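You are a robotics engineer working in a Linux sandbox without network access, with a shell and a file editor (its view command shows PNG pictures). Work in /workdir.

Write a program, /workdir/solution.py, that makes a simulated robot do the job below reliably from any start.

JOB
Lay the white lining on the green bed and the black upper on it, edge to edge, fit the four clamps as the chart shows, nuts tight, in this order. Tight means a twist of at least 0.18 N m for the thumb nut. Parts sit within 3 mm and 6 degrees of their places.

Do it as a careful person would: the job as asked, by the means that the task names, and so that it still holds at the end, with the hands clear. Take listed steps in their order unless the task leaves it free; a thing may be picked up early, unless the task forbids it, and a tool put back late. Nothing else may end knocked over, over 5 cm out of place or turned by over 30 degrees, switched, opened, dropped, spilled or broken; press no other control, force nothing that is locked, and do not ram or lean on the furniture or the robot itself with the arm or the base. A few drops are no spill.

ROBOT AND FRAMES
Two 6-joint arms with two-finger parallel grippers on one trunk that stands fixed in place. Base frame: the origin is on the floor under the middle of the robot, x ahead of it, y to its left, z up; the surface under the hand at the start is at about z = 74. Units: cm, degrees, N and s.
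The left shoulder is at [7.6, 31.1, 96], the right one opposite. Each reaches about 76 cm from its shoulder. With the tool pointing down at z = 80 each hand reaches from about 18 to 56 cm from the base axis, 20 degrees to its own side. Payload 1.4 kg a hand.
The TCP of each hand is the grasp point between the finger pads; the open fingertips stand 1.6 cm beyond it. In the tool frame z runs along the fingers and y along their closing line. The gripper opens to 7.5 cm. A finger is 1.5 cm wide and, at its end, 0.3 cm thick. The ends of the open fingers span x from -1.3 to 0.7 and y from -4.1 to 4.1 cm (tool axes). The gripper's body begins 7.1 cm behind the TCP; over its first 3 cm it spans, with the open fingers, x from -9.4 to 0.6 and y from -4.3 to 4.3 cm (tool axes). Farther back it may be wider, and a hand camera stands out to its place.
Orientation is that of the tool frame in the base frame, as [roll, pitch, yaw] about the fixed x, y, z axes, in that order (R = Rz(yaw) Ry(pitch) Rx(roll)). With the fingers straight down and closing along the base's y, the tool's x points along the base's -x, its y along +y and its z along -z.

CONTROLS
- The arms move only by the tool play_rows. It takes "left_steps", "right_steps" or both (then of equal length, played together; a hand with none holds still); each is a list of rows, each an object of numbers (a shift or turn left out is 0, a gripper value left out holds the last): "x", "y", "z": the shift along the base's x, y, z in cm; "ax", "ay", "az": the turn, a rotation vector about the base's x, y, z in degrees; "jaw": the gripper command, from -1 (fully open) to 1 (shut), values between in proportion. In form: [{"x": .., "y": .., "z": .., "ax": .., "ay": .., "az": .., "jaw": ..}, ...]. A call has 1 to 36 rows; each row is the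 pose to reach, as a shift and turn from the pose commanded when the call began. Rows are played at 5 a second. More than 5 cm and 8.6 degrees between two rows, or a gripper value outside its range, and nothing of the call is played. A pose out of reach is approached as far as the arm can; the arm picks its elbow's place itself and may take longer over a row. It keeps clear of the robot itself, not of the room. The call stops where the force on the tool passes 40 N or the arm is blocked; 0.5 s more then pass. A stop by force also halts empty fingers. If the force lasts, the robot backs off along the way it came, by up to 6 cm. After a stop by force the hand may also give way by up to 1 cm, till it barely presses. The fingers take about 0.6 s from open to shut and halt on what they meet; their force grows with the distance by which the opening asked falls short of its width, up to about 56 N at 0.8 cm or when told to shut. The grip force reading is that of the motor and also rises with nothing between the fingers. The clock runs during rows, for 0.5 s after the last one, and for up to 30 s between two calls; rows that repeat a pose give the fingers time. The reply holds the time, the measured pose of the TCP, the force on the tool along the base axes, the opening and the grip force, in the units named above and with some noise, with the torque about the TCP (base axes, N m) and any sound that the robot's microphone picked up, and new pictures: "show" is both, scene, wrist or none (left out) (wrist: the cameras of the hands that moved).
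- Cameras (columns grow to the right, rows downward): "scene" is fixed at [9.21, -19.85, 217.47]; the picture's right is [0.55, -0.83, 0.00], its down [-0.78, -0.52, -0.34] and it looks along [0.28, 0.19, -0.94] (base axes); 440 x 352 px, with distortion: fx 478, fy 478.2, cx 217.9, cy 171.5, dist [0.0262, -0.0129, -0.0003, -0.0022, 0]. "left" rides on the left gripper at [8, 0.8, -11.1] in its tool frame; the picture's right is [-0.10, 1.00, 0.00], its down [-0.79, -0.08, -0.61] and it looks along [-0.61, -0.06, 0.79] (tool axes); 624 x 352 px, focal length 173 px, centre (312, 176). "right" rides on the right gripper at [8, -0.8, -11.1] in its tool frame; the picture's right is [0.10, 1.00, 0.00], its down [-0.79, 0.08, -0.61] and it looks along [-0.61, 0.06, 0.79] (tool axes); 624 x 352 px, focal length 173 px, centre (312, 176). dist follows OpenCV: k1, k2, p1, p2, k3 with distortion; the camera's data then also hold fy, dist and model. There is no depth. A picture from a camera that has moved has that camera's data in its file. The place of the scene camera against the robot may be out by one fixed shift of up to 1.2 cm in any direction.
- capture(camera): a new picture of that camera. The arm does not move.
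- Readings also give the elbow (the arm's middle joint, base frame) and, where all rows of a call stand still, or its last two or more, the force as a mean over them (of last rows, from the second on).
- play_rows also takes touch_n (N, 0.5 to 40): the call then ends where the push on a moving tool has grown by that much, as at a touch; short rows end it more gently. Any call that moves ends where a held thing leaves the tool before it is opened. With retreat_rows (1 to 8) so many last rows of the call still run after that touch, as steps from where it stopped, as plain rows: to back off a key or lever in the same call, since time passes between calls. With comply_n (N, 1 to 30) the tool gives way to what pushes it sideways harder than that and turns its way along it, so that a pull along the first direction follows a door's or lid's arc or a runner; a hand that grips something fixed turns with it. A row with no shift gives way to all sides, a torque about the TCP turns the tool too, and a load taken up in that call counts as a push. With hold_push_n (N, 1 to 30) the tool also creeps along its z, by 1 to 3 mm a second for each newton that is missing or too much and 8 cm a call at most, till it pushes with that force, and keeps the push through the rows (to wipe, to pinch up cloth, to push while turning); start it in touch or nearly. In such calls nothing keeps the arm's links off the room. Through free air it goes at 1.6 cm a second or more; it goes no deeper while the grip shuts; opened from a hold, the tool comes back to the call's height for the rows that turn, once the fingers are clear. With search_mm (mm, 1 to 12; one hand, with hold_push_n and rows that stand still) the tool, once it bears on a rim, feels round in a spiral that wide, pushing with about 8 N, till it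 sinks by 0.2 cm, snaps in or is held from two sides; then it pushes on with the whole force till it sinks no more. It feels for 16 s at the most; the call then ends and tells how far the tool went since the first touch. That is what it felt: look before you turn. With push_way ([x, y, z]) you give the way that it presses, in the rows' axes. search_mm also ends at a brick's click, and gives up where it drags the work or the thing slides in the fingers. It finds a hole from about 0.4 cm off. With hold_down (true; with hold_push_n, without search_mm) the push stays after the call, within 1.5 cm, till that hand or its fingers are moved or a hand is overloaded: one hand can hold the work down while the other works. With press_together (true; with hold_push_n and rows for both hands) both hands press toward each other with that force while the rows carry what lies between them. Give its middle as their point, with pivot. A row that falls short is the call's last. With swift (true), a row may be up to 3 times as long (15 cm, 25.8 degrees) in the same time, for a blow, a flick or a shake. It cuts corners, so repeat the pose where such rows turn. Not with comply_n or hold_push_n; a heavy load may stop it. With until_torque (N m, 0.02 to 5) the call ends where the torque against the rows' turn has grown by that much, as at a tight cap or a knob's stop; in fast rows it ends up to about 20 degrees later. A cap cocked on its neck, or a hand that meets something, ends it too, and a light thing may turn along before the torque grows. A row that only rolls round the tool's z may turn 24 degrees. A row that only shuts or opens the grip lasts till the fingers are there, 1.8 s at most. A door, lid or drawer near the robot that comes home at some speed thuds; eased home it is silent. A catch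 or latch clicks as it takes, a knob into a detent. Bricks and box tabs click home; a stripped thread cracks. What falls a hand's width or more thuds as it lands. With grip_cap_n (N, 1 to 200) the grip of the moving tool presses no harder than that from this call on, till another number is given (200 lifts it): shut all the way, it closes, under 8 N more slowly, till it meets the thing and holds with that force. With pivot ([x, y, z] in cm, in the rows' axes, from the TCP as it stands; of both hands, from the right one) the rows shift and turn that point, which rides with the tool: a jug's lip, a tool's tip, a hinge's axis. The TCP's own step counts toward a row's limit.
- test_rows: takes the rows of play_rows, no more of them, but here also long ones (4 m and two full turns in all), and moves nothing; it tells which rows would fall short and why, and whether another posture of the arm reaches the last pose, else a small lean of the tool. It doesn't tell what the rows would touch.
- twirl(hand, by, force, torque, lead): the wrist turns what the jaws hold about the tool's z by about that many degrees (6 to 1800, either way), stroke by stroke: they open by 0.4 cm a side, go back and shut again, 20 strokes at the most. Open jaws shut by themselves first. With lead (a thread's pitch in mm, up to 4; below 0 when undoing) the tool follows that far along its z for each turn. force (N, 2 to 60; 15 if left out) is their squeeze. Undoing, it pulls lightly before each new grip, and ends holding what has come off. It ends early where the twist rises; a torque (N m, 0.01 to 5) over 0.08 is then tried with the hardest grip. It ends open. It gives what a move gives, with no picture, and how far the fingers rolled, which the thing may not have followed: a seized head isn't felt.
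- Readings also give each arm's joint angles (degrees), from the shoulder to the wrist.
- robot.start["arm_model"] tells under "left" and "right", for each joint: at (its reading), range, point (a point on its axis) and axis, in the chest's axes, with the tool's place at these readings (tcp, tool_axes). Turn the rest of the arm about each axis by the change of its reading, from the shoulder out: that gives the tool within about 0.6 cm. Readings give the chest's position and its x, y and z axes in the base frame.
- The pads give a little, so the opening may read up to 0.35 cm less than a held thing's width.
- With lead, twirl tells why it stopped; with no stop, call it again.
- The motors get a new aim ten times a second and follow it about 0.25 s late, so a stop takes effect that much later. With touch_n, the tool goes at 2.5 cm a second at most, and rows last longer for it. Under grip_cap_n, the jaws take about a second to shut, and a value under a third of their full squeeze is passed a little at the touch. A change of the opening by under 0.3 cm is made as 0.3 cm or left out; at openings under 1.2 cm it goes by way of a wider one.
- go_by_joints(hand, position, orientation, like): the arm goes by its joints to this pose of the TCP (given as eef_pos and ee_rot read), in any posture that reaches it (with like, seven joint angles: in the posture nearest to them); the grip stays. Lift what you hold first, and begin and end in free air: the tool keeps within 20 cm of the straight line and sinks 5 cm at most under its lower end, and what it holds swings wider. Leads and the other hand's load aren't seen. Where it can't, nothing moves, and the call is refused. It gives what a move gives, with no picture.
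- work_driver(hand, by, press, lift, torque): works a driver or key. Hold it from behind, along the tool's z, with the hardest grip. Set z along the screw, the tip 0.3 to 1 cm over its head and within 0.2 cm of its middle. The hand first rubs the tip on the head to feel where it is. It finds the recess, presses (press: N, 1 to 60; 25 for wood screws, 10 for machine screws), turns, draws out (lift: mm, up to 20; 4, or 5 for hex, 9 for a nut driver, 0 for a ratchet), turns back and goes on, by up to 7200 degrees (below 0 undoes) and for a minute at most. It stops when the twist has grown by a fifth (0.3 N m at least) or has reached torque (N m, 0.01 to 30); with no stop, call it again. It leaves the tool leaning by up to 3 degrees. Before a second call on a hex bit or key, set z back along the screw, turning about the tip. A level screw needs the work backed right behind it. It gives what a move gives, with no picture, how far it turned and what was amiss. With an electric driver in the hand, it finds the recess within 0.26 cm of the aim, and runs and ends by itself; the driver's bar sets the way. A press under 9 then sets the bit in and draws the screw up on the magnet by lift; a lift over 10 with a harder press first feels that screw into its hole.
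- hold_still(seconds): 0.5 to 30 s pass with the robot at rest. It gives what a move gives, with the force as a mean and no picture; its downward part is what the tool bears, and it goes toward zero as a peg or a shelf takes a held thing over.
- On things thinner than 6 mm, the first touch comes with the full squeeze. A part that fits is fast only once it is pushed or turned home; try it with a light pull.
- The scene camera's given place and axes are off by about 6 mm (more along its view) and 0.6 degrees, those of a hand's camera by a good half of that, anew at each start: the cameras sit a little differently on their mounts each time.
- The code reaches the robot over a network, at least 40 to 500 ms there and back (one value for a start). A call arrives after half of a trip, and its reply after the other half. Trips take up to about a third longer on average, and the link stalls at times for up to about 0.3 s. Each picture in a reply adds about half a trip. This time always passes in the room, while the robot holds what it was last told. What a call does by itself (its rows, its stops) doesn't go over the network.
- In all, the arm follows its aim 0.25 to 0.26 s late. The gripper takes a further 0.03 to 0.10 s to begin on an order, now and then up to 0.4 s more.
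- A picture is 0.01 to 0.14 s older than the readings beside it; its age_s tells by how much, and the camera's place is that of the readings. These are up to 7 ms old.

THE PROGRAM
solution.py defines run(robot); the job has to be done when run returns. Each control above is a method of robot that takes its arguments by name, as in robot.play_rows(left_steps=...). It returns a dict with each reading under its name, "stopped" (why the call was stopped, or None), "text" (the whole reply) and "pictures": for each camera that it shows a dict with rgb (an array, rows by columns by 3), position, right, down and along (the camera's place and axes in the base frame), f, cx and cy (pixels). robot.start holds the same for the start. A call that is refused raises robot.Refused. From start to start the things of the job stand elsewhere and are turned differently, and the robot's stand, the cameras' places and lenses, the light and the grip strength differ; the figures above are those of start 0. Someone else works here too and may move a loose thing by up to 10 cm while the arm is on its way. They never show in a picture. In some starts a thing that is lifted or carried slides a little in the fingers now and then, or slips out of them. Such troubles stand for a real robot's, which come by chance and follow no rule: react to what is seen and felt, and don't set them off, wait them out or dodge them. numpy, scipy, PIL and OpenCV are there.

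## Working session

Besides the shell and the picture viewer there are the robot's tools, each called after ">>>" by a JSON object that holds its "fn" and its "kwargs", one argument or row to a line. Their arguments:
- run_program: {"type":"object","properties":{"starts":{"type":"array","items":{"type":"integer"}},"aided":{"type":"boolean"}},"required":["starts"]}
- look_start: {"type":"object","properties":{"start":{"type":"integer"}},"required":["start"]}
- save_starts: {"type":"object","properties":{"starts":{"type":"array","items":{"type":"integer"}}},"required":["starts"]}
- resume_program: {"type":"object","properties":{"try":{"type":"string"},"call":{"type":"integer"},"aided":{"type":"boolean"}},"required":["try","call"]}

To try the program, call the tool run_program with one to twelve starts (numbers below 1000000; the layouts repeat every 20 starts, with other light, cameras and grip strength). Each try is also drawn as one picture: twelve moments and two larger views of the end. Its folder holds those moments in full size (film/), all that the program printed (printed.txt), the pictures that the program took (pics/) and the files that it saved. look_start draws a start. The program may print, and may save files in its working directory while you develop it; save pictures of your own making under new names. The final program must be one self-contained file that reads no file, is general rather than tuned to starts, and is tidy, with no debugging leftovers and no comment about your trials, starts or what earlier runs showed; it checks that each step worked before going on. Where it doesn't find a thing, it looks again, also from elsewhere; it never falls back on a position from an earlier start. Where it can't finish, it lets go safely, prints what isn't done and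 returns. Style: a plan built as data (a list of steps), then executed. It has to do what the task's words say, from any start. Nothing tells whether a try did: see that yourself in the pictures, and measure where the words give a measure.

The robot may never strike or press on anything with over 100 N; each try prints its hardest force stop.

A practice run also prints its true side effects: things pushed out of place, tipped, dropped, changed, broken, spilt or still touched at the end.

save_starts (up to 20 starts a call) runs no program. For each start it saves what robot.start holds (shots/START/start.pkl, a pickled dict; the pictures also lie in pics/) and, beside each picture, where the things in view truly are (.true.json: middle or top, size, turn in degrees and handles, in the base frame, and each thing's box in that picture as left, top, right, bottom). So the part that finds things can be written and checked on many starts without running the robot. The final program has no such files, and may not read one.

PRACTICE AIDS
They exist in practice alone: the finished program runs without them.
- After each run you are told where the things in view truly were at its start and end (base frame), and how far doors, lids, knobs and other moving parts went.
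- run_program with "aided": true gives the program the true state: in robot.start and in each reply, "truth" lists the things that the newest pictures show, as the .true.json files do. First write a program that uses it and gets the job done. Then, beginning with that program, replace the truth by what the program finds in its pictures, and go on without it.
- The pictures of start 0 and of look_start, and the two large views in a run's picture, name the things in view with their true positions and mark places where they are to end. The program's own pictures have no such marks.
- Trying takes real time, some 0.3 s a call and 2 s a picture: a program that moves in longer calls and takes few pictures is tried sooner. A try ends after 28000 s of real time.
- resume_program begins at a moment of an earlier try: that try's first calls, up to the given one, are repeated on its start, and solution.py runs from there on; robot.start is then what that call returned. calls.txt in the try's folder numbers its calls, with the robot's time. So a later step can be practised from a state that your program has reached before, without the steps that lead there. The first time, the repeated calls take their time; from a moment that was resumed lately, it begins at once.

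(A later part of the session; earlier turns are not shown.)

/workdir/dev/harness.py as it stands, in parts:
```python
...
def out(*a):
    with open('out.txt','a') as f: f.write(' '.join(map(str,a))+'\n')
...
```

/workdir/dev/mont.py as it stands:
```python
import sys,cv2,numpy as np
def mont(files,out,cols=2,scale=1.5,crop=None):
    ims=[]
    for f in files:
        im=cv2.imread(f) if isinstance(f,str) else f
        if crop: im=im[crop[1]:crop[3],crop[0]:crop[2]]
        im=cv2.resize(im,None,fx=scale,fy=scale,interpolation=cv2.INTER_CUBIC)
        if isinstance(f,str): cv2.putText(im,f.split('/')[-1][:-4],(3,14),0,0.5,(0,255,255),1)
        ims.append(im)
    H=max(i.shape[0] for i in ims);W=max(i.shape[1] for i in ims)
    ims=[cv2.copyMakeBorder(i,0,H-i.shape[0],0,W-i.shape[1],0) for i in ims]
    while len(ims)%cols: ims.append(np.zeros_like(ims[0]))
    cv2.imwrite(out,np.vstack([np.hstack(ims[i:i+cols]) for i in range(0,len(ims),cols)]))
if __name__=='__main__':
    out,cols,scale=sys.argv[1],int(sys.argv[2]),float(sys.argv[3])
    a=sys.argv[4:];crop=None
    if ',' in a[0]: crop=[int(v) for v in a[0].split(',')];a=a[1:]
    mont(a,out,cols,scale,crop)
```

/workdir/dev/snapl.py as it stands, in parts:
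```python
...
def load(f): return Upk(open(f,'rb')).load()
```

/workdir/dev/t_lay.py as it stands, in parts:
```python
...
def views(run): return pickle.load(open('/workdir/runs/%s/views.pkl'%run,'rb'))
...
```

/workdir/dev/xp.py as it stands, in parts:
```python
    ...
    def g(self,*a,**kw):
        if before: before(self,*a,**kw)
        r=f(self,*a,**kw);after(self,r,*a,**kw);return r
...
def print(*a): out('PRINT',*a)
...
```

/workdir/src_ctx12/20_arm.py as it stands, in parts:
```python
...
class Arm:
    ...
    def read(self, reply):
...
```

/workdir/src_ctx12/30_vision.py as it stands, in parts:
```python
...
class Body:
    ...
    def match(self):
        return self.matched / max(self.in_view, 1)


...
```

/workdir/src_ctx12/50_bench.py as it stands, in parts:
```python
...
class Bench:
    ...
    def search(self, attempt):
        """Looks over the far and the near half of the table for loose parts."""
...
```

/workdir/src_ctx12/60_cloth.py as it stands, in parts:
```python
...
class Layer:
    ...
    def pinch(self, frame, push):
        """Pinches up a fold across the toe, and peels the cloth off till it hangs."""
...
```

```bash
cd /workdir && grep -n "push \|u-pinch\|^K T" runs/074_start137/out.txt | grep -A40 -m1 " right\| r " | cut -c1-230 | head -30; echo; grep -n "push \|pinch\|^K T" runs/074_start129/out.txt | cut -c1-230 | head; sed -n 1,80p dev/harness.py | grep -n "def say" -A8; cat dev/vw.py | head -30
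```

```text
75:81 t167 w303 push r [ -9.51 -31.27  75.69] yaw 89.4 tilt [0.07 0.04] F [-2.15 -0.91 12.08] M [0.09 0.28 0.04] gap 4.0 0.0 {'hold': 7, 'hold_push_n': 9} aim below 1.15
76:82 t171 w312 push r [ -9.31 -31.32  75.7 ] yaw 89.3 tilt [ 0.4  -1.03] F [-1.13  0.13 13.52] M [ 0.05  0.3  -0.04] gap 0.0 24.0 {'hold': 1, 'hold_push_n': 9, 'gap': 0, 'grip_cap_n': 20} aim below 1.15
77:K u-pinchr x-6.0 p9 g5.04 FAIL
81:91 t192 w345 push r [ -9.85 -31.53  75.71] yaw 89.1 tilt [ 0.39 -0.46] F [-1.77 -0.07 13.75] M [0.09 0.35 0.  ] gap 3.95 0.2 {'hold': 7, 'hold_push_n': 11} aim below 1.29
82:92 t196 w357 push r [ -9.71 -31.83  75.74] yaw 89.0 tilt [ 0.6  -1.77] F [-1.42  1.13 16.21] M [ 0.12  0.36 -0.05] gap 0.0 27.3 {'hold': 1, 'hold_push_n': 11, 'gap': 0, 'grip_cap_n': 20} aim below 1.29
83:K u-pinchr x-6.0 p11 g4.97 FAIL
87:101 t216 w393 push r [-11.32 -31.96  75.74] yaw 88.9 tilt [ 0.28 -0.48] F [-3.17  1.1  13.87] M [0.17 0.35 0.04] gap 3.87 0.2 {'hold': 7, 'hold_push_n': 10} aim below 1.05
88:102 t221 w407 push r [-11.05 -32.37  75.74] yaw 89.0 tilt [ 0.78 -2.29] F [-4.43  1.24 17.25] M [ 0.08  0.19 -0.01] gap 0.36 23.4 {'hold': 1, 'hold_push_n': 10, 'gap': 0, 'grip_cap_n': 20} aim below 1.05
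89:K u-pinchr x-6.0 p10 g0.36 
91:K T(0.21 -1.04 -12.0) t-12 s-2.8!
96:119 t263 w508 push r [ -7.87 -29.34  75.73] yaw 85.4 tilt [ 0.06 -0.47] F [-1.9  -0.37 11.52] M [0.06 0.25 0.01] gap 3.87 0.4 {'hold': 7, 'hold_push_n': 9} aim below 1.30
97:120 t267 w520 push r [ -7.37 -29.54  75.71] yaw 85.7 tilt [ 1.19 -2.06] F [-3.55 -0.56 14.16] M [-0.01  0.22  0.  ] gap 0.4 23.0 {'hold': 1, 'hold_push_n': 9, 'gap': 0, 'grip_cap_n': 20} aim below 1.30
98:K u-pinchr x-6.0 p9 g0.39 
100:K Tnone
105:136 t312 w622 push r [ -8.79 -30.27  75.74] yaw 78.0 tilt [ 0.37 -0.53] F [-2.7  -0.83 12.99] M [0.11 0.25 0.03] gap 3.89 0.0 {'hold': 7, 'hold_push_n': 11} aim below 1.42
106:137 t316 w635 push r [ -8.09 -30.79  75.82] yaw 78.1 tilt [ 1.49 -2.66] F [-3.44  1.27 16.82] M [-0.12  0.2  -0.03] gap 0.42 23.5 {'hold': 1, 'hold_push_n': 11, 'gap': 0, 'grip_cap_n': 20} aim below 1.42
107:K u-pinchr x-6.0 p11 g0.36 
109:K T(1.77 1.23 -18.2) t-18 s-0.0!
114:154 t359 w735 push r [ -8.66 -32.68  75.86] yaw 95.9 tilt [ 0.55 -0.18] F [-3.39  0.81 13.15] M [0.11 0.3  0.04] gap 3.87 0.6 {'hold': 7, 'hold_push_n': 10} aim below 1.36
115:155 t363 w746 push r [ -8.13 -33.02  75.86] yaw 95.8 tilt [ 1.28 -1.42] F [-3.9   0.87 15.73] M [ 0.05  0.23 -0.02] gap 0.4 23.8 {'hold': 1, 'hold_push_n': 10, 'gap': 0, 'grip_cap_n': 20} aim below 1.36
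116:K u-pinchr x-6.0 p10 g0.38 
118:K T(0.60 -0.56 -13.9) t-14 s-2.4!
123:172 t410 w854 push r [ -7.86 -30.05  75.81] yaw 87.8 tilt [ 0.02 -0.33] F [-2.62 -0.76 12.05] M [0.07 0.17 0.05] gap 3.87 0.0 {'hold': 7, 'hold_push_n': 9} aim below 1.32
124:173 t414 w866 push r [ -7.09 -30.47  75.88] yaw 88.0 tilt [ 1.89 -2.56] F [-1.55  0.94 14.71] M [-0.13  0.34 -0.03] gap 0.34 48.3 {'hold': 1, 'hold_push_n': 9, 'gap': 0, 'grip_cap_n': 20} aim below 1.32
125:K u-pinchr x-6.0 p9 g0.36 
127:K T(1.14 0.19 -12.0) t-12 s-1.2

24:21 t69 w73 push l [-9.41 30.98 75.65] yaw -96.1 tilt [-0.13  0.33] F [-1.1   0.27  9.05] M [-0.15 -0.02 -0.01] gap 3.99 0.0 {'hold': 7, 'hold_push_n': 6} aim below 0.85
25:22 t72 w85 push l [-9.17 31.13 75.66] yaw -96.3 tilt [0.44 0.98] F [-1.89 -0.05 10.28] M [-0.08 -0.03 -0.05] gap 0.27 23.1 {'hold': 1, 'hold_push_n': 6, 'gap': 0, 'grip_cap_n': 20} aim below 0.85
26:K l-pinchl x-6.0 p6 g0.27 
28:K T(0.28 -0.48 -6.8) t-7 s1.6
91:103 t206 w408 push r [ -9.68 -31.26  75.72] yaw 89.3 tilt [-0.01 -0.25] F [-2.46 -0.04 12.16] M [0.24 0.31 0.01] gap 3.99 0.0 {'hold': 7, 'hold_push_n': 9} aim below 1.17
92:104 t210 w420 push r [ -9.55 -31.57  75.71] yaw 89.0 tilt [ 0.2  -1.25] F [-2.92  1.01 12.31] M [ 0.15  0.08 -0.03] gap 0.36 23.5 {'hold': 1, 'hold_push_n': 9, 'gap': 0, 'grip_cap_n': 20} aim below 1.17
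93:K u-pinchr x-6.0 p9 g0.36 
95:K T(0.84 -0.27 1.3) t1 s0.4
38:def say(arm,tag='',*more):
39-    T=arm.tool;Q=inverse(G['bench'].pallet)@T if G['bench'].pallet is not None else T
40-    out(stamp(),tag,arm.side[0],Q[:3,3],'yaw %.1f tilt'%(yaw_of(Q)/DEG),Q[:2,2]/DEG,'F',arm.force,'M',arm.moment,'gap',arm.gap,arm.grip,*more)
41-def truths(name): return [t for t in G['robot'].truth if name in t['name']]
42-def to_world(frame): return G['bench'].pallet@inverse(flat_pose(G['P'],0))@frame
43-def true_frame(t): return to_world(flat_pose([*t['centre'][:2],t['yaw']*DEG+np.pi],t['centre'][2]-t['size'][2]/2)@pose([0.1*('clamp' in t['name']),0,0]))
44-def true_part(kind,near):
45-    ts=truths('finger clamp' if kind is CLAMP else 'thumb nut')
46-    if ts: return min(ts,key=lambda t:np.linalg.norm(true_frame(t)[:3,3]-near))
import sys,pickle,cv2,numpy as np
sys.path.insert(0,'/workdir/dev')
from mont import mont
ims=[]
crop=[int(v) for v in sys.argv[1].split(',')];scale=float(sys.argv[2]);cols=int(sys.argv[3])
for a in sys.argv[4:]:
    run,ns=a.split(':');V=pickle.load(open(f'/workdir/runs/{run}/views.pkl','rb'))
    for n in ns.split(','):
        v=[v for v in V if v['n']==int(n)][-1]
        im=cv2.resize(np.ascontiguousarray(v['pic']['rgb'][crop[1]:crop[3],crop[0]:crop[2],::-1]),None,fx=scale,fy=scale,interpolation=cv2.INTER_CUBIC)
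        cv2.putText(im,f'{run} {n}',(3,14),0,0.5,(0,255,255),1);ims.append(im)
mont(ims,'/tmp/m.png',cols,1)
```

```bash
cd /workdir && cat > dev/pstat2.py <<'E'
import glob,re,sys,numpy as np
num=r'\[([^\]]*)\]'
for c in sys.argv[1]:
  rows=[]
  for d in sorted(glob.glob('/workdir/runs/0[6-9]*')):
    if int(d.split('/')[-1][:3])<int(sys.argv[2]): continue
    try: L=open(d+'/out.txt').read().split('\n')
    except: continue
    P=[];n=0
    for i,l in enumerate(L):
        m=re.search(r'push (.) '+num+r' yaw (\S+) tilt '+num+' F '+num+' M '+num+r' gap (\S+)',l)
        if m: P.append([np.array(m[k].split(),float) for k in (2,3,4,5,6,7)])
        m=re.match(r'K '+c+r'-pinch(.) x(\S+) p(\d+) g(\S+) ?(FAIL)?',l)
        if m:
            n+=1
            nx=next(x for x in L[i+1:]+['K '] if x.startswith('K '))[2:]
            res='FAIL' if m[5] else re.sub(r'T\(.*\) ','',nx)
            a,b=P[-2:]
            rows.append((b[0][0]-a[0][0],'%s #%d p%2s dx%5.2f dy%5.2f dt%5.1f %5.1f t0 %4.1f Fx%5.1f Fz%5.1f g%.2f/%s %s'%(d[-3:],n,m[3],*(b[0]-a[0])[:2],*(b[2]-a[2]),a[2][0],a[3][0],a[3][2],b[5][0],m[4][:4],res)))
  print('==',c)
  for r in sorted(rows): print(r[1])
E
python3 dev/pstat2.py ul 67
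```

```text
== u
110 #1 p 9 dx 0.04 dy-0.36 dt  0.2  -1.3 t0 -0.1 Fx -0.5 Fz 11.8 g0.37/0.37 t9 s0.8!
105 #1 p 9 dx 0.05 dy-0.34 dt  0.1  -1.2 t0  0.0 Fx -0.7 Fz 12.9 g0.36/0.36 t4 s0.4
103 #1 p 9 dx 0.08 dy-0.19 dt  0.0  -1.3 t0  0.1 Fx -1.9 Fz 10.7 g0.38/0.38 t8 s0.8!
119 #1 p 9 dx 0.10 dy-0.28 dt  0.4  -1.5 t0 -0.0 Fx -1.6 Fz 12.6 g0.38/0.38 t3 s0.8
139 #1 p 9 dx 0.10 dy-0.40 dt  0.6  -1.6 t0  0.1 Fx -1.0 Fz 12.7 g0.31/0.31 Tnone
129 #1 p 9 dx 0.13 dy-0.31 dt  0.2  -1.0 t0 -0.0 Fx -2.5 Fz 12.2 g0.36/0.36 t1 s0.4
137 #2 p11 dx 0.14 dy-0.30 dt  0.2  -1.3 t0  0.4 Fx -1.8 Fz 13.8 g0.00/4.97 FAIL
110 #2 p11 dx 0.14 dy-0.20 dt  0.6  -1.9 t0  0.2 Fx -0.8 Fz 13.4 g0.40/0.37 t3 s0.8
134 #1 p 9 dx 0.15 dy-0.33 dt  0.3  -1.4 t0 -0.1 Fx -1.4 Fz 12.7 g0.35/0.35 t17 s3.6!
139 #3 p10 dx 0.18 dy-0.23 dt  1.0  -1.9 t0 -0.1 Fx -1.6 Fz 13.4 g0.41/0.37 t6 s2.0
101 #1 p 9 dx 0.20 dy-0.26 dt  0.3  -0.8 t0  0.1 Fx -1.9 Fz 13.3 g0.00/4.00 FAIL
137 #1 p 9 dx 0.20 dy-0.05 dt  0.3  -1.1 t0  0.1 Fx -2.1 Fz 12.1 g0.00/5.04 FAIL
106 #1 p 9 dx 0.24 dy-0.38 dt  0.6  -1.9 t0  0.0 Fx -1.1 Fz 11.4 g0.34/0.34 t16 s3.6!
132 #1 p 9 dx 0.25 dy-0.38 dt  0.2  -1.7 t0 -0.2 Fx -1.1 Fz 11.9 g0.38/0.36 t2 s0.4
101 #3 p10 dx 0.26 dy-0.35 dt  0.7  -1.2 t0  0.2 Fx -2.1 Fz 13.4 g0.43/0.40 t-1 s0.8
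108 #2 p11 dx 0.26 dy-0.48 dt  0.4  -1.4 t0  0.2 Fx -0.9 Fz 13.7 g0.40/0.40 t0 s1.2
111 #1 p 9 dx 0.27 dy-0.43 dt  0.5  -1.4 t0 -0.1 Fx -1.2 Fz 12.2 g0.37/0.34 t15 s2.4!
137 #3 p10 dx 0.27 dy-0.41 dt  0.5  -1.8 t0  0.3 Fx -3.2 Fz 13.9 g0.36/0.36 t-12 s-2.8!
100 #1 p 9 dx 0.29 dy-0.33 dt  0.7  -0.6 t0 -0.2 Fx -2.7 Fz 10.6 g0.35/0.35 t1 s0.8
120 #1 p 9 dx 0.31 dy-0.33 dt  0.5  -1.6 t0 -0.1 Fx -2.9 Fz 10.8 g0.38/0.38 t5 s0.4
113 #1 p 9 dx 0.31 dy-0.27 dt  0.5  -1.1 t0 -0.2 Fx -2.0 Fz 11.8 g0.37/0.34 t18 s3.6!
107 #4 p 9 dx 0.34 dy-0.37 dt  0.6  -1.2 t0  0.1 Fx -2.4 Fz 11.3 g0.36/0.36 t1 s0.8
123 #1 p 9 dx 0.34 dy-0.28 dt  0.8  -1.6 t0  0.1 Fx -1.5 Fz 10.6 g0.36/0.34 t18 s3.6!
106 #2 p11 dx 0.36 dy-0.35 dt  0.6  -1.1 t0  0.7 Fx -1.2 Fz 12.3 g0.39/0.38 t6 s1.2
101 #2 p11 dx 0.37 dy-0.52 dt  0.7  -2.0 t0  0.3 Fx -2.0 Fz 14.1 g0.40/0.36 t-17 s-1.6!
107 #1 p 9 dx 0.38 dy-0.44 dt  0.7  -1.4 t0 -0.0 Fx -2.0 Fz 12.0 g0.36/0.36 t16 s3.6!
133 #1 p 9 dx 0.38 dy-0.40 dt  0.7  -1.6 t0 -0.0 Fx -1.8 Fz 11.6 g0.36/0.36 t3 s0.4
107 #2 p11 dx 0.38 dy-0.48 dt  0.7  -1.5 t0  0.2 Fx -2.4 Fz 12.7 g0.41/0.36 t7 s-0.0!
134 #2 p11 dx 0.38 dy-0.19 dt  0.9  -1.2 t0  0.0 Fx -2.0 Fz 14.3 g0.38/0.37 t0 s0.4
107 #3 p10 dx 0.40 dy-0.34 dt  0.8  -1.3 t0  0.1 Fx -1.3 Fz 12.3 g0.41/0.38 t9 s-0.4!
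102 #1 p 9 dx 0.41 dy-0.49 dt  0.8  -1.6 t0 -0.2 Fx -1.4 Fz 10.5 g0.37/0.35 t6 s-0.0
111 #2 p11 dx 0.43 dy-0.46 dt  1.0  -0.9 t0  0.2 Fx -0.7 Fz 13.4 g0.41/0.41 t-1 s0.8
122 #2 p11 dx 0.43 dy-0.56 dt  0.7  -1.2 t0  0.6 Fx -1.2 Fz 11.2 g0.41/0.41 t2 s1.2
103 #2 p11 dx 0.49 dy-0.31 dt  1.0  -1.2 t0  0.1 Fx -2.5 Fz 11.7 g0.38/0.38 t4 s1.2
122 #1 p 9 dx 0.49 dy-0.57 dt  1.1  -1.8 t0 -0.1 Fx -1.0 Fz  9.9 g0.36/0.36 t5 s3.2!
123 #2 p11 dx 0.50 dy-0.15 dt  1.2  -1.3 t0  0.4 Fx -2.1 Fz 11.7 g0.41/0.38 t6 s-0.0
137 #4 p 9 dx 0.50 dy-0.20 dt  1.1  -1.6 t0  0.1 Fx -1.9 Fz 11.5 g0.40/0.39 Tnone
108 #1 p 9 dx 0.52 dy-0.63 dt  0.5  -1.8 t0  0.3 Fx -1.5 Fz 12.7 g0.40/0.36 t-13 s-2.0!
137 #6 p10 dx 0.53 dy-0.34 dt  0.7  -1.2 t0  0.6 Fx -3.4 Fz 13.2 g0.40/0.38 t-14 s-2.4!
113 #2 p11 dx 0.57 dy-0.37 dt  0.9  -1.6 t0  0.5 Fx -2.7 Fz 12.8 g0.34/0.37 t3 s0.4
137 #5 p11 dx 0.70 dy-0.52 dt  1.1  -2.1 t0  0.4 Fx -2.7 Fz 13.0 g0.42/0.36 t-18 s-0.0!
137 #7 p 9 dx 0.77 dy-0.42 dt  1.9  -2.2 t0  0.0 Fx -2.6 Fz 12.1 g0.34/0.36 t-12 s-1.2
139 #2 p11 dx 0.87 dy-0.19 dt  2.1  -1.0 t0  0.7 Fx -2.0 Fz 14.5 g0.37/0.41 Tnone
== l
108 #1 p 6 dx-0.01 dy 0.04 dt  0.3   0.7 t0 -0.2 Fx -0.2 Fz  8.8 g0.24/0.24 t-8 s1.2
111 #1 p 6 dx 0.02 dy 0.17 dt  0.2   0.6 t0 -0.1 Fx -0.2 Fz  7.7 g0.00/4.01 FAIL
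105 #1 p 6 dx 0.04 dy 0.20 dt  0.2   0.9 t0 -0.2 Fx -0.7 Fz  8.8 g0.27/0.26 t-8 s1.6
102 #2 p 5 dx 0.05 dy-0.01 dt  0.6   0.9 t0  0.4 Fx -0.4 Fz  7.1 g0.26/0.26 t-7 s1.6
102 #1 p 6 dx 0.07 dy 0.06 dt  0.5   0.6 t0  0.0 Fx  0.2 Fz  7.1 g0.26/0.26 t-13 s1.6!
137 #1 p 6 dx 0.08 dy 0.18 dt  0.3   0.9 t0 -0.1 Fx -1.2 Fz  9.5 g0.27/0.26 t-6 s2.0
111 #4 p 6 dx 0.09 dy 0.04 dt  0.4   0.6 t0 -0.1 Fx -0.2 Fz  7.7 g0.27/0.27 t-6 s2.4
132 #3 p 7 dx 0.10 dy-0.40 dt  0.2  -1.0 t0  0.1 Fx -2.5 Fz 11.1 g0.27/0.27 t2 s2.0
111 #2 p 5 dx 0.13 dy 0.17 dt  0.6   0.7 t0 -0.1 Fx -0.1 Fz  7.8 g0.00/4.01 FAIL
132 #1 p 6 dx 0.15 dy 0.09 dt  0.4   0.9 t0 -0.0 Fx -1.4 Fz  9.1 g0.00/5.00 FAIL
106 #1 p 6 dx 0.15 dy 0.28 dt  0.4   1.2 t0 -0.2 Fx -0.9 Fz  8.8 g0.26/0.26 t-15 s-0.0!
119 #1 p 6 dx 0.15 dy 0.37 dt  0.2   1.0 t0 -0.1 Fx -1.1 Fz 10.3 g0.28/0.28 t-6 s1.6
139 #2 p 5 dx 0.15 dy 0.20 dt  0.2   0.7 t0  0.0 Fx -0.9 Fz  8.2 g0.27/0.27 t-5 s1.6
125 #1 p 6 dx 0.16 dy 0.19 dt  0.4   1.0 t0 -0.0 Fx -0.6 Fz  8.6 g0.21/0.18 Tnone
107 #1 p 6 dx 0.17 dy 0.13 dt  0.5   0.7 t0 -0.1 Fx -1.0 Fz  8.8 g0.29/0.26 t-8 s1.2
111 #3 p 7 dx 0.17 dy-0.43 dt  0.3  -1.5 t0 -0.0 Fx -1.1 Fz 10.0 g0.27/0.27 t-1 s1.6
120 #1 p 6 dx 0.17 dy 0.30 dt  0.6   1.2 t0 -0.1 Fx -0.7 Fz  8.4 g0.00/5.00 FAIL
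120 #2 p 5 dx 0.18 dy 0.20 dt  0.4   0.8 t0  0.1 Fx -1.1 Fz  8.3 g0.24/0.24 t-7 s1.6
122 #2 p 5 dx 0.19 dy 0.04 dt  0.9   0.9 t0  0.1 Fx -0.1 Fz  7.2 g0.26/0.24 t-3 s1.6
100 #1 p 6 dx 0.20 dy 0.22 dt  0.4   0.8 t0  0.1 Fx -1.1 Fz  8.8 g0.04/4.02 FAIL
101 #2 p 5 dx 0.20 dy 0.12 dt  0.5   1.0 t0  0.1 Fx -0.2 Fz  8.8 g0.29/0.29 t-9 s-0.4
102 #3 p 7 dx 0.20 dy 0.13 dt  0.9   1.1 t0  0.2 Fx -0.2 Fz  8.5 g0.26/0.26 t-6 s1.2
110 #1 p 6 dx 0.20 dy 0.32 dt  0.2   1.4 t0  0.0 Fx -1.1 Fz  8.3 g0.28/0.28 t-12 s-0.4!
134 #1 p 6 dx 0.20 dy 0.45 dt  0.4   2.0 t0 -0.0 Fx -1.3 Fz 10.8 g0.27/0.27 t2 s-2.0!
123 #2 p 5 dx 0.21 dy 0.30 dt  0.4   1.0 t0  0.0 Fx -1.5 Fz  7.6 g0.27/0.27 t-9 s1.6
113 #1 p 6 dx 0.22 dy 0.36 dt  0.4   1.4 t0  0.1 Fx -0.9 Fz  9.0 g0.28/0.25 t-25 s2.4!
106 #4 p 6 dx 0.23 dy 0.06 dt  1.3  -0.3 t0 -0.5 Fx  0.3 Fz  6.4 g0.27/0.26 B(1.82 0.97 -9.3) t-9 s1.6
103 #1 p 6 dx 0.23 dy 0.22 dt  0.5   0.9 t0 -0.2 Fx -1.6 Fz  8.8 g0.22/0.19 t-47 s2.4!
106 #2 p 5 dx 0.24 dy 0.27 dt  0.8   1.0 t0  0.1 Fx -1.3 Fz  7.6 g0.27/0.26 t-12 s-0.0!
123 #1 p 6 dx 0.24 dy 0.15 dt  0.6   1.2 t0 -0.1 Fx -1.4 Fz  7.8 g0.27/0.27 t-15 s1.2!
129 #1 p 6 dx 0.24 dy 0.15 dt  0.6   0.6 t0 -0.1 Fx -1.1 Fz  9.1 g0.27/0.27 t-7 s1.6
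133 #1 p 6 dx 0.24 dy 0.33 dt  0.6   1.2 t0  0.0 Fx -1.3 Fz  8.9 g0.00/5.01 FAIL
139 #1 p 6 dx 0.24 dy 0.25 dt  0.3   0.8 t0  0.1 Fx -0.5 Fz 10.2 g0.24/0.24 Tnone
101 #1 p 6 dx 0.25 dy 0.18 dt  0.7   0.9 t0 -0.1 Fx -0.9 Fz 10.0 g0.25/0.22 t5 s-3.2!
132 #4 p 6 dx 0.25 dy 0.15 dt  0.7   0.6 t0 -0.2 Fx -0.8 Fz 10.2 g0.29/0.27 t-6 s1.6
110 #2 p 5 dx 0.26 dy 0.35 dt  0.3   1.6 t0  0.2 Fx -0.9 Fz  9.0 g0.28/0.25 t-12 s-0.0!
100 #2 p 5 dx 0.27 dy 0.10 dt  0.6   0.9 t0 -0.1 Fx -1.2 Fz  8.3 g0.27/0.27 t-8 s1.6
133 #2 p 5 dx 0.28 dy 0.18 dt  0.6   1.0 t0  0.1 Fx -0.9 Fz  8.6 g0.28/0.28 t-6 s1.6
122 #1 p 6 dx 0.29 dy-0.03 dt  0.9   0.7 t0 -0.2 Fx -0.4 Fz  8.2 g0.26/0.26 t-6 s2.0
134 #2 p 5 dx 0.32 dy-0.29 dt  0.8  -1.0 t0 -0.2 Fx -0.6 Fz  8.2 g0.27/0.27 t-4 s2.0
134 #3 p 7 dx 0.32 dy 0.28 dt  0.7   0.7 t0 -0.0 Fx -1.5 Fz 10.8 g0.27/0.27 t-4 s2.4
132 #2 p 5 dx 0.35 dy-0.43 dt  0.6  -1.7 t0 -0.1 Fx -1.2 Fz  8.8 g0.29/0.27 t-2 s2.4
113 #2 p 5 dx 0.36 dy 0.39 dt  1.0   1.2 t0 -0.1 Fx -1.0 Fz  7.8 g0.28/0.25 t-8 s1.2
106 #3 p 7 dx 0.39 dy 0.17 dt  1.0   1.0 t0  0.2 Fx -2.1 Fz  9.3 g0.26/0.26 t-5 s1.6
110 #3 p 7 dx 0.48 dy 0.46 dt  0.8   1.8 t0  0.1 Fx -2.0 Fz 11.1 g0.25/0.25 t-4 s1.2
103 #2 p 5 dx 0.55 dy 0.07 dt  1.0   0.3 t0 -0.0 Fx -2.7 Fz  8.4 g0.27/0.27 t-8 s1.2
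```

```bash
cd /workdir && for d in runs/068* runs/074*; do echo -n "${d##*start} "; awk '/^K u-pinch/{u=1} u' $d/out.txt | grep "^K " | sed 's/^K //' | tr '\n' ' ' | sed 's/.*\(B([^)]*) t[^ ]* s[^ ]* LAID\)/\1/; s/\\n.*//; s/\b0\././g; s/ b\.[0-9]* / /g; s/\[c\([^ ]*\) [^]]*\] S/[\1] S/g;' | cut -c1-330; echo; done
```

```text
101 B(.08 -.02 .7) t1 s1.2 LAID I(-.62 .14 .4) b0.00 [-.6,.1] SMOOTH I(-.53 .11 .6) b0.00 [-.5,.1] SLIDE I(-.30 .04 .9) b0.00 [c-.3,-.0 -.2,.1 -.6,.3 -.3,-.3 -.1,-.0 top1.1] @184 t423 w789 L[c0.2,-.1 .2,.2 .2,-.1 .4,-.4 .3,.1 top0.5] U[c-.3,-.0 -.2,.1 -.6,.3 -.3,-.3 -.1,-.0 top1.1] 

105 B(.01 .11 .2) t4 s0.4 LAID I(.00 .03 .9) b0.00 [0.0,.2] SMOOTH I(.04 .06 .5) b0.00 [c0.0,.3 -.1,.2 .1,.3 .1,.3 .1,.5 top0.7] @118 t274 w527 L[c0.0,.1 -.2,.1 .1,.1 .2,-.1 .1,.3 top0.3] U[c0.0,.3 -.1,.2 .1,.3 .1,.3 .1,.5 top0.7] 

106 B(-.02 -.06 .6) t5 s1.2 LAID I(.07 -.04 1.4) b0.00 [0.0,-.0] SMOOTH I(.09 -.09 1.1) b0.00 [c0.1,-.0 .2,.1 -.2,.2 .1,-.3 .2,-.1 top0.9] @213 t461 w941 L[c-.1,-.0 .1,.2 -.1,-.0 -.0,-.2 .1,-.0 top0.3] U[c0.1,-.0 .2,.1 -.2,.2 .1,-.3 .2,-.1 top0.9] 

107 B(.07 .01 .1) t1 s0.8 LAID I(.23 -.05 .6) b0.00 [0.2,.1] SMOOTH I(.22 .00 -.3) b0.00 [0.2,.1] SLIDE I(.05 -.05 -.1) b0.00 [c0.0,-.0 -.3,-.0 .1,-.1 .2,.1 -.0,.3 top0.8] @193 t407 w796 L[c-.1,-.1 -.2,-.0 -.0,-.3 -.0,-.2 -.1,-.0 top0.3] U[c0.0,-.0 -.3,-.0 .1,-.1 .2,.1 -.0,.3 top0.8] 

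108 B(.09 -.06 -.8) t-1 s1.2 LAID I(-.59 .11 -1.3) b0.02 [-.5,-.0] SMOOTH I(-.55 .05 -1.2) b0.00 [-.5,-.0] SLIDE I(-.46 .04 -1.2) b0.00 [-.4,-.0] SLIDE I(-.53 .03 -1.3) b0.00 [-.5,-.0] SLIDE I(-.51 .05 -1.5) b0.00 [-.5,-.0] SLIDE I(-.42 .03 -.9) b0.00 [c-.4,-.0 -.6,-.2 -.3,-.1 -.2,-.0 -.4,.3 top0.9] @256 t502 w1020 L[c0.1,-.1 .3,.2 

110 B(.16 -.01 -.4) t2 s0.8 LAID I(.14 .07 -.4) b0.00 [0.1,.1] SMOOTH I(.14 .06 -.3) b0.00 [c0.1,.1 .1,-.0 .1,.1 .2,-.1 .2,.2 top0.8] @224 t443 w939 L[c-.1,.1 -.1,.3 -.0,-.0 .1,-.3 -.0,.1 top0.3] U[c0.1,.1 .1,-.0 .1,.1 .2,-.1 .2,.2 top0.8] 

111 B(-.11 .11 .1) t-0 s1.6 LAID I(-.26 .08 .6) b0.00 [-.3,.2] SMOOTH I(-.28 .07 .1) b0.00 [-.2,.1] SLIDE I(-.26 .06 -.0) b0.00 [c-.2,.1 -.4,-.1 -.2,.2 .2,.1 -.2,.4 top1.1] @236 t510 w998 L[c0.0,-.1 -.1,-.0 -.0,-.1 .1,-.2 -.0,-.0 top0.3] U[c-.2,.1 -.4,-.1 -.2,.2 .2,.1 -.2,.4 top1.1] 

120 B(.04 .04 -.5) t4 s0.4 LAID I(.22 .02 -1.0) b0.00 [0.2,.1] SMOOTH I(.22 .06 -1.2) b0.00 [c0.2,.1 -.2,-.2 .4,-.1 .3,.3 .1,.6 top0.8] @208 t353 w758 L[c0.0,.1 -.3,-.0 .2,-.1 .3,-.0 -.0,.4 top0.4] U[c0.2,.1 -.2,-.2 .4,-.1 .3,.3 .1,.6 top0.8] 

122 B(.11 -.03 -.1) t1 s1.2 LAID I(.24 -.18 -.1) b0.00 [0.2,-.2] SMOOTH I(.28 -.20 -.2) b0.00 [0.2,-.2] SLIDE I(.13 -.10 .1) b0.00 [c0.1,-.1 -.0,-.2 -.0,-.0 .4,-.0 .1,.2 top1.0] @194 t505 w1137 L[c-.1,-.0 -.2,.2 -.1,-.1 .1,-.3 -.1,.1 top0.3] U[c0.1,-.1 -.0,-.2 -.0,-.0 .4,-.0 .1,.2 top1.0] 

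123 B(.08 .09 -.3) t6 s0.4 LAID I(.24 -.01 .0) b0.00 [0.2,-.0] SMOOTH I(.25 -.03 .2) b0.00 [0.2,-.0] SLIDE I(.03 -.01 .8) b0.00 [c0.0,-.0 -.1,-.1 -.1,.2 .2,-.2 -.0,.2 top0.9] @257 t505 w1155 L[c-.2,.1 -.3,.1 -.3,.1 -.1,-.2 -.1,.1 top0.3] U[c0.0,-.0 -.1,-.1 -.1,.2 .2,-.2 -.0,.2 top0.9] 

125 
129 B(.10 .01 .2) t2 s0.4 LAID I(.32 .12 .0) b0.00 [0.3,.1] SMOOTH I(.33 .13 .2) b0.00 [0.3,.1] SLIDE I(.18 .14 .3) b0.00 [c0.2,.1 .2,.1 .1,.1 .2,-.0 .2,.2 top0.7] @158 t291 w639 L[c-.2,.1 -.3,.2 -.4,.2 -.1,-.4 -.1,.2 top0.4] U[c0.2,.1 .2,.1 .1,.1 .2,-.0 .2,.2 top0.7] 

132 B(.01 -.01 -.2) t2 s0.4 LAID I(.22 .14 -1.3) b0.03 [0.2,.1] SMOOTH I(.27 .07 -.7) b0.00 [0.2,.1] SLIDE I(.09 -.07 .4) b0.00 [c0.0,-.0 -.0,-.1 -.0,-.0 .1,-.1 .1,.2 top0.9] @223 t423 w910 L[c-.1,-.1 -.0,.1 -.3,.1 .1,-.4 .1,-.0 top0.4] U[c0.0,-.0 -.0,-.1 -.0,-.0 .1,-.1 .1,.2 top0.9] 

133 B(-.09 .09 -.3) t4 s0.8 LAID I(.02 .09 .8) b0.00 [0.0,.2] SMOOTH I(.04 .08 .7) b0.00 [c0.0,.1 -.1,-.0 -.1,.2 -.0,-.0 .1,.3 top0.8] @178 t380 w827 L[c0.0,.1 .1,.4 -.2,.3 .2,-.5 .3,-.1 top0.3] U[c0.0,.1 -.1,-.0 -.1,.2 -.0,-.0 .1,.3 top0.8] 

134 B(.00 -.10 .1) t3 s0.8 LAID I(.19 -.09 -.3) b0.00 [0.1,-.0] SMOOTH I(.23 -.08 -.8) b0.00 [c0.2,-.0 -.2,-.2 .4,-.2 .4,-.0 .1,.4 top0.8] @181 t362 w790 L[c0.0,.1 -.3,-.1 .1,-.0 .2,-.1 .1,.3 top0.4] U[c0.2,-.0 -.2,-.2 .4,-.2 .4,-.0 .1,.4 top0.8] 

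137 B(.07 .10 .3) t-6 s-3.2 LAID I(.29 -.12 .6) b0.13 [0.4,-.1] SMOOTH I(.39 -.09 .4) b0.00 [0.4,-.1] SLIDE I(.28 -.07 .5) b0.00 [c0.3,-.1 .6,.9 .4,-.8 .4,-.3 .5,.2 top1.1] @223 t510 w1156 L[c-.2,-.0 -.4,-.0 -.0,-.2 -.0,-.0 -.3,.3 top0.2] U[c0.3,-.1 .6,.9 .4,-.8 .4,-.3 .5,.2 top1.1] 

139 B(-.01 .10 .0) t5 s1.2 LAID I(.08 .09 .5) b0.06 [0.0,.2] SMOOTH I(.13 .03 -.1) b0.00 [c0.1,.1 -.2,-.0 -.1,.4 .4,.1 .1,.5 top1.0] @191 t428 w957 L[c-.1,.1 -.2,.3 .1,-.1 .1,-.1 -.1,.3 top0.3] U[c0.1,.1 -.2,-.0 -.1,.4 .4,.1 .1,.5 top1.0] 
```

```bash
cd /workdir && cat dev/x20.py dev/x25.py; sed -n 1,37p dev/harness.py; sed -n 47,120p dev/harness.py; grep -n "^CLOTH" -A3 src/10_geometry.py
```

```text
def experiment(b,st):
    for number,(name,action,*arguments) in enumerate(PLAN):
        if number<=st.get('step',-1): continue
        if name==os.environ.get('X',STOP): break
        action(b,*arguments);out('DONE',stamp(),name)
        if 'lay' in name: cloth_truth()
        if number>2: snap(step=number)
STOP=''
STOP='find the clamps and nuts'


# ================================================================ development harness
import pickle, time, traceback, io
np.set_printoptions(precision=2,suppress=True,linewidth=220)
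def out(*a):
    with open('out.txt','a') as f: f.write(' '.join(map(str,a))+'\n')
class Logged:
    def __init__(s,robot,base=0):
        s._r=robot;s.n=base;s.start=robot.start;s.Refused=robot.Refused;s.t0=time.time();s.last=robot.start;s.truth=robot.start.get('truth',[]);s.calls=[]
    def __getattr__(s,name):
        f=getattr(s._r,name)
        def g(**kw):
            if time.time()-s.t0>globals().get('WALL',4200): raise RuntimeError('wall')
            r=f(**kw);s.n+=1
            if 'time_s' in r: s.last=r
            if r.get('truth') and r.get('pictures'): s.truth=r['truth']
            extra=[l[:260] for l in r['text'].split('\n') if l and not l.startswith(('left_','right_','time_s','chest','left joints','right joints','pictures','left picture','right picture'))]
            if extra or r.get('stopped'): out('   !',s.n,name,r.get('stopped'),extra)
            if 'time_s' in r: open('calls2.txt','a').write('%d %.1f %s L %.2f %.0f R %.2f %.0f\n'%(s.n,r['time_s'],name,r['left_finger_gap'],r['left_grip_force'],r['right_finger_gap'],r['right_grip_force']))
            return r
        return g
class Pk(pickle.Pickler):
    def persistent_id(s,o):
        if isinstance(o,Logged): return 'ROBOT'
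        if isinstance(o,Kind) and o.roll: return '%s.fallen[%d]'%(o.name.upper(),o.upright.fallen.index(o))
        if isinstance(o,(type,Kind,Cloth)) or callable(o):
            for k,v in globals().items():
                if v is o: return k
class Upk(pickle.Unpickler):
    def persistent_load(s,k): return G['robot'] if k=='ROBOT' else eval(k)
G={'views':[]}
def stamp(): r=G['robot'];return '%d t%.0f w%.0f'%(r.n,r.last['time_s'],time.time()-r.t0)
def snap(**kw):
    b=G['bench'];reply=b.rig.reply;b.rig.reply=None
    with open('snap%d.pkl'%G['robot'].n,'wb') as f: Pk(f).dump(dict(bench=b,P=G['P'],**kw))
    b.rig.reply=reply;out('SNAP',stamp(),{k:v for k,v in kw.items() if k=='step'})
OWN=np.array([(9.3,-10.9),(9.3,10.9),(-8.8,4.8),(-8.8,-4.8)])
def cloth_truth():
    for t in truths('junior'):
        c=np.array(t['own_corners'])
        if abs(t['centre'][1]-G['P'][1])<15: out('      TRUE',t['name'][7:],(c[:,:2]-G['P'][:2]-OWN).round(1).tolist(),c[:,2],'top',t['top_z'],'open',t['lies_open'],'c',(np.array(t['centre'][:2])-G['P'][:2]-[1,0]).round(1))
def true_place(name):
    c=np.array(truths(name)[0]['own_corners'])[:,:2];m=OWN.mean(0);s=(OWN-m).T@(c-c.mean(0))
    yaw=np.arctan2(s[0,1]-s[1,0],s[0,0]+s[1,1]);return to_world(flat_pose(np.r_[c.mean(0)-turn([0,0,yaw])[:2,:2]@m,yaw],0))
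def brief(step): return '%s %s'%(step[:3].round(2),(step[3:]/DEG).round(1))
_look=Bench.look
def look(self,arm,view=None,*a,**kw):
    view=view or self.rig.view(arm);C0=view.camera;cov=view.covariance;n=len(arm.sightings)
    v=_look(self,arm,view,*a,**kw)
    say(arm,'look','| cam moved',brief(difference(v.camera,C0)),'used' if len(arm.sightings)>n else 'UNUSED')
    G["robot"].truth=G["robot"].truth
    G['views'].append(dict(n=G['robot'].n,side=arm.side,pic=dict(rgb=v.rgb.astype(np.uint8),f=v.focal,cx=v.centre[0],cy=v.centre[1]),prior=C0,cov=cov,cam=v.camera,mount=v.mount,gap=arm.gap,truth=G['robot'].truth,P=G['P'],pallet=self.pallet,joints=arm.joints,play=arm.play,errors=arm.errors))
    return v
Bench.look=look
def setup(robot):
    if robot.start['time_s']>1:
        tr_,call=open('/workdir/dev/resume.txt').read().split()[:2]
        G['robot']=Logged(robot,int(call))
        st=Upk(open('/workdir/runs/%s/snap%s.pkl'%(tr_,call),'rb')).load()
        G['bench'],G['P']=st['bench'],st['P'];G['bench'].rig.reply=robot.start
        if not hasattr(G['bench'],'may_have_fallen'): G['bench'].may_have_fallen=set()
        for p in G['bench'].loose:
            if not hasattr(p,'beliefs'): p.beliefs={p.kind.upright:0.05}
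        return st
    G['robot']=Logged(robot);G['bench']=Bench(Rig(G['robot']));G['P']=np.zeros(3)
    for t in robot.start.get('truth',[]):
        if 'lining' in t['name']: G['P']=np.array([t['centre'][0]+2.5,t['centre'][1]-31.48,0])
        if 'upper' in t['name']: G['P']=np.array([t['centre'][0]+2.5,t['centre'][1]+31.52,0])
    return {}
def run(robot):
    st=setup(robot)
    try: experiment(G['bench'],st)
    except Exception: out(traceback.format_exc()[-1500:])
    out('END',stamp())
    pickle.dump(G['views'],open('views.pkl','wb'))
148:CLOTH = mirrored([
149-    (-9.87, 0.00), (-9.84, 1.25), (-9.72, 2.49), (-9.45, 3.71), (-9.19, 4.29), (-8.85, 4.82),
150-    (-8.44, 5.31), (-7.98, 5.74), (-6.95, 6.48), (-5.84, 7.08), (-4.66, 7.54), (-3.46, 7.91),
151-    (-1.66, 8.45), (0.17, 8.86), (2.61, 9.38), (5.65, 10.06), (9.31, 10.91), (9.65, 8.94),
```

```bash
cd /workdir && python3 - <<'E'
import pickle
V=pickle.load(open('runs/074_start125/views.pkl','rb'));print([ (v['n'],v.get('side')) for v in V][-14:])
V=pickle.load(open('runs/074_start137/views.pkl','rb'));print([ v['n'] for v in V][20:70])
E
```

```text
[(64, 'right'), (65, 'left'), (65, 'right'), (66, 'left'), (66, 'right'), (67, 'left'), (69, 'left'), (70, 'left'), (70, 'right'), (71, 'left'), (71, 'right'), (72, 'left'), (72, 'right'), (73, 'left')]
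[33, 52, 58, 66, 70, 73, 76, 77, 77, 79, 87, 87, 89, 97, 97, 99, 107, 115, 115, 117, 125, 132, 132, 134, 142, 150, 150, 152, 160, 168, 168, 170, 178, 182, 185, 189, 193, 197, 204, 210, 214, 217, 220, 223, 224, 224, 226, 227, 232, 236]
```

```bash
cd /workdir && python3 - <<'E'
import pickle
V=pickle.load(open('runs/074_start125/views.pkl','rb'));print([ (v['n'],v['side'][0]) for v in V][14:30])
E
python3 dev/vw.py 130,0,500,352 1.1 4 074_start137:79,89,97,107,115,117,132,150 ; sed -n 148,156p src/10_geometry.py
```

```text
[(15, 'r'), (16, 'r'), (17, 'l'), (19, 'l'), (27, 'l'), (34, 'l'), (34, 'r'), (35, 'l'), (35, 'r'), (36, 'l'), (36, 'r'), (37, 'l'), (39, 'l'), (40, 'l'), (40, 'r'), (41, 'l')]
CLOTH = mirrored([
    (-9.87, 0.00), (-9.84, 1.25), (-9.72, 2.49), (-9.45, 3.71), (-9.19, 4.29), (-8.85, 4.82),
    (-8.44, 5.31), (-7.98, 5.74), (-6.95, 6.48), (-5.84, 7.08), (-4.66, 7.54), (-3.46, 7.91),
    (-1.66, 8.45), (0.17, 8.86), (2.61, 9.38), (5.65, 10.06), (9.31, 10.91), (9.65, 8.94),
    (10.05, 6.75), (10.36, 5.45), (10.50, 4.55), (10.45, 3.66), (10.22, 2.83), (9.86, 2.08),
    (9.37, 1.41), (8.70, 0.94), (7.95, 0.58), (7.12, 0.38), (6.24, 0.36), (4.93, 0.56),
    (3.65, 0.93), (2.37, 1.36), (1.48, 1.59), (1.00, 1.61), (0.53, 1.52), (0.11, 1.26),
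    (-0.18, 0.88), (-0.36, 0.45), (-0.41, 0.00)])
# Each seat is the place of a clamp: its stud, and the way that its nose points.
```

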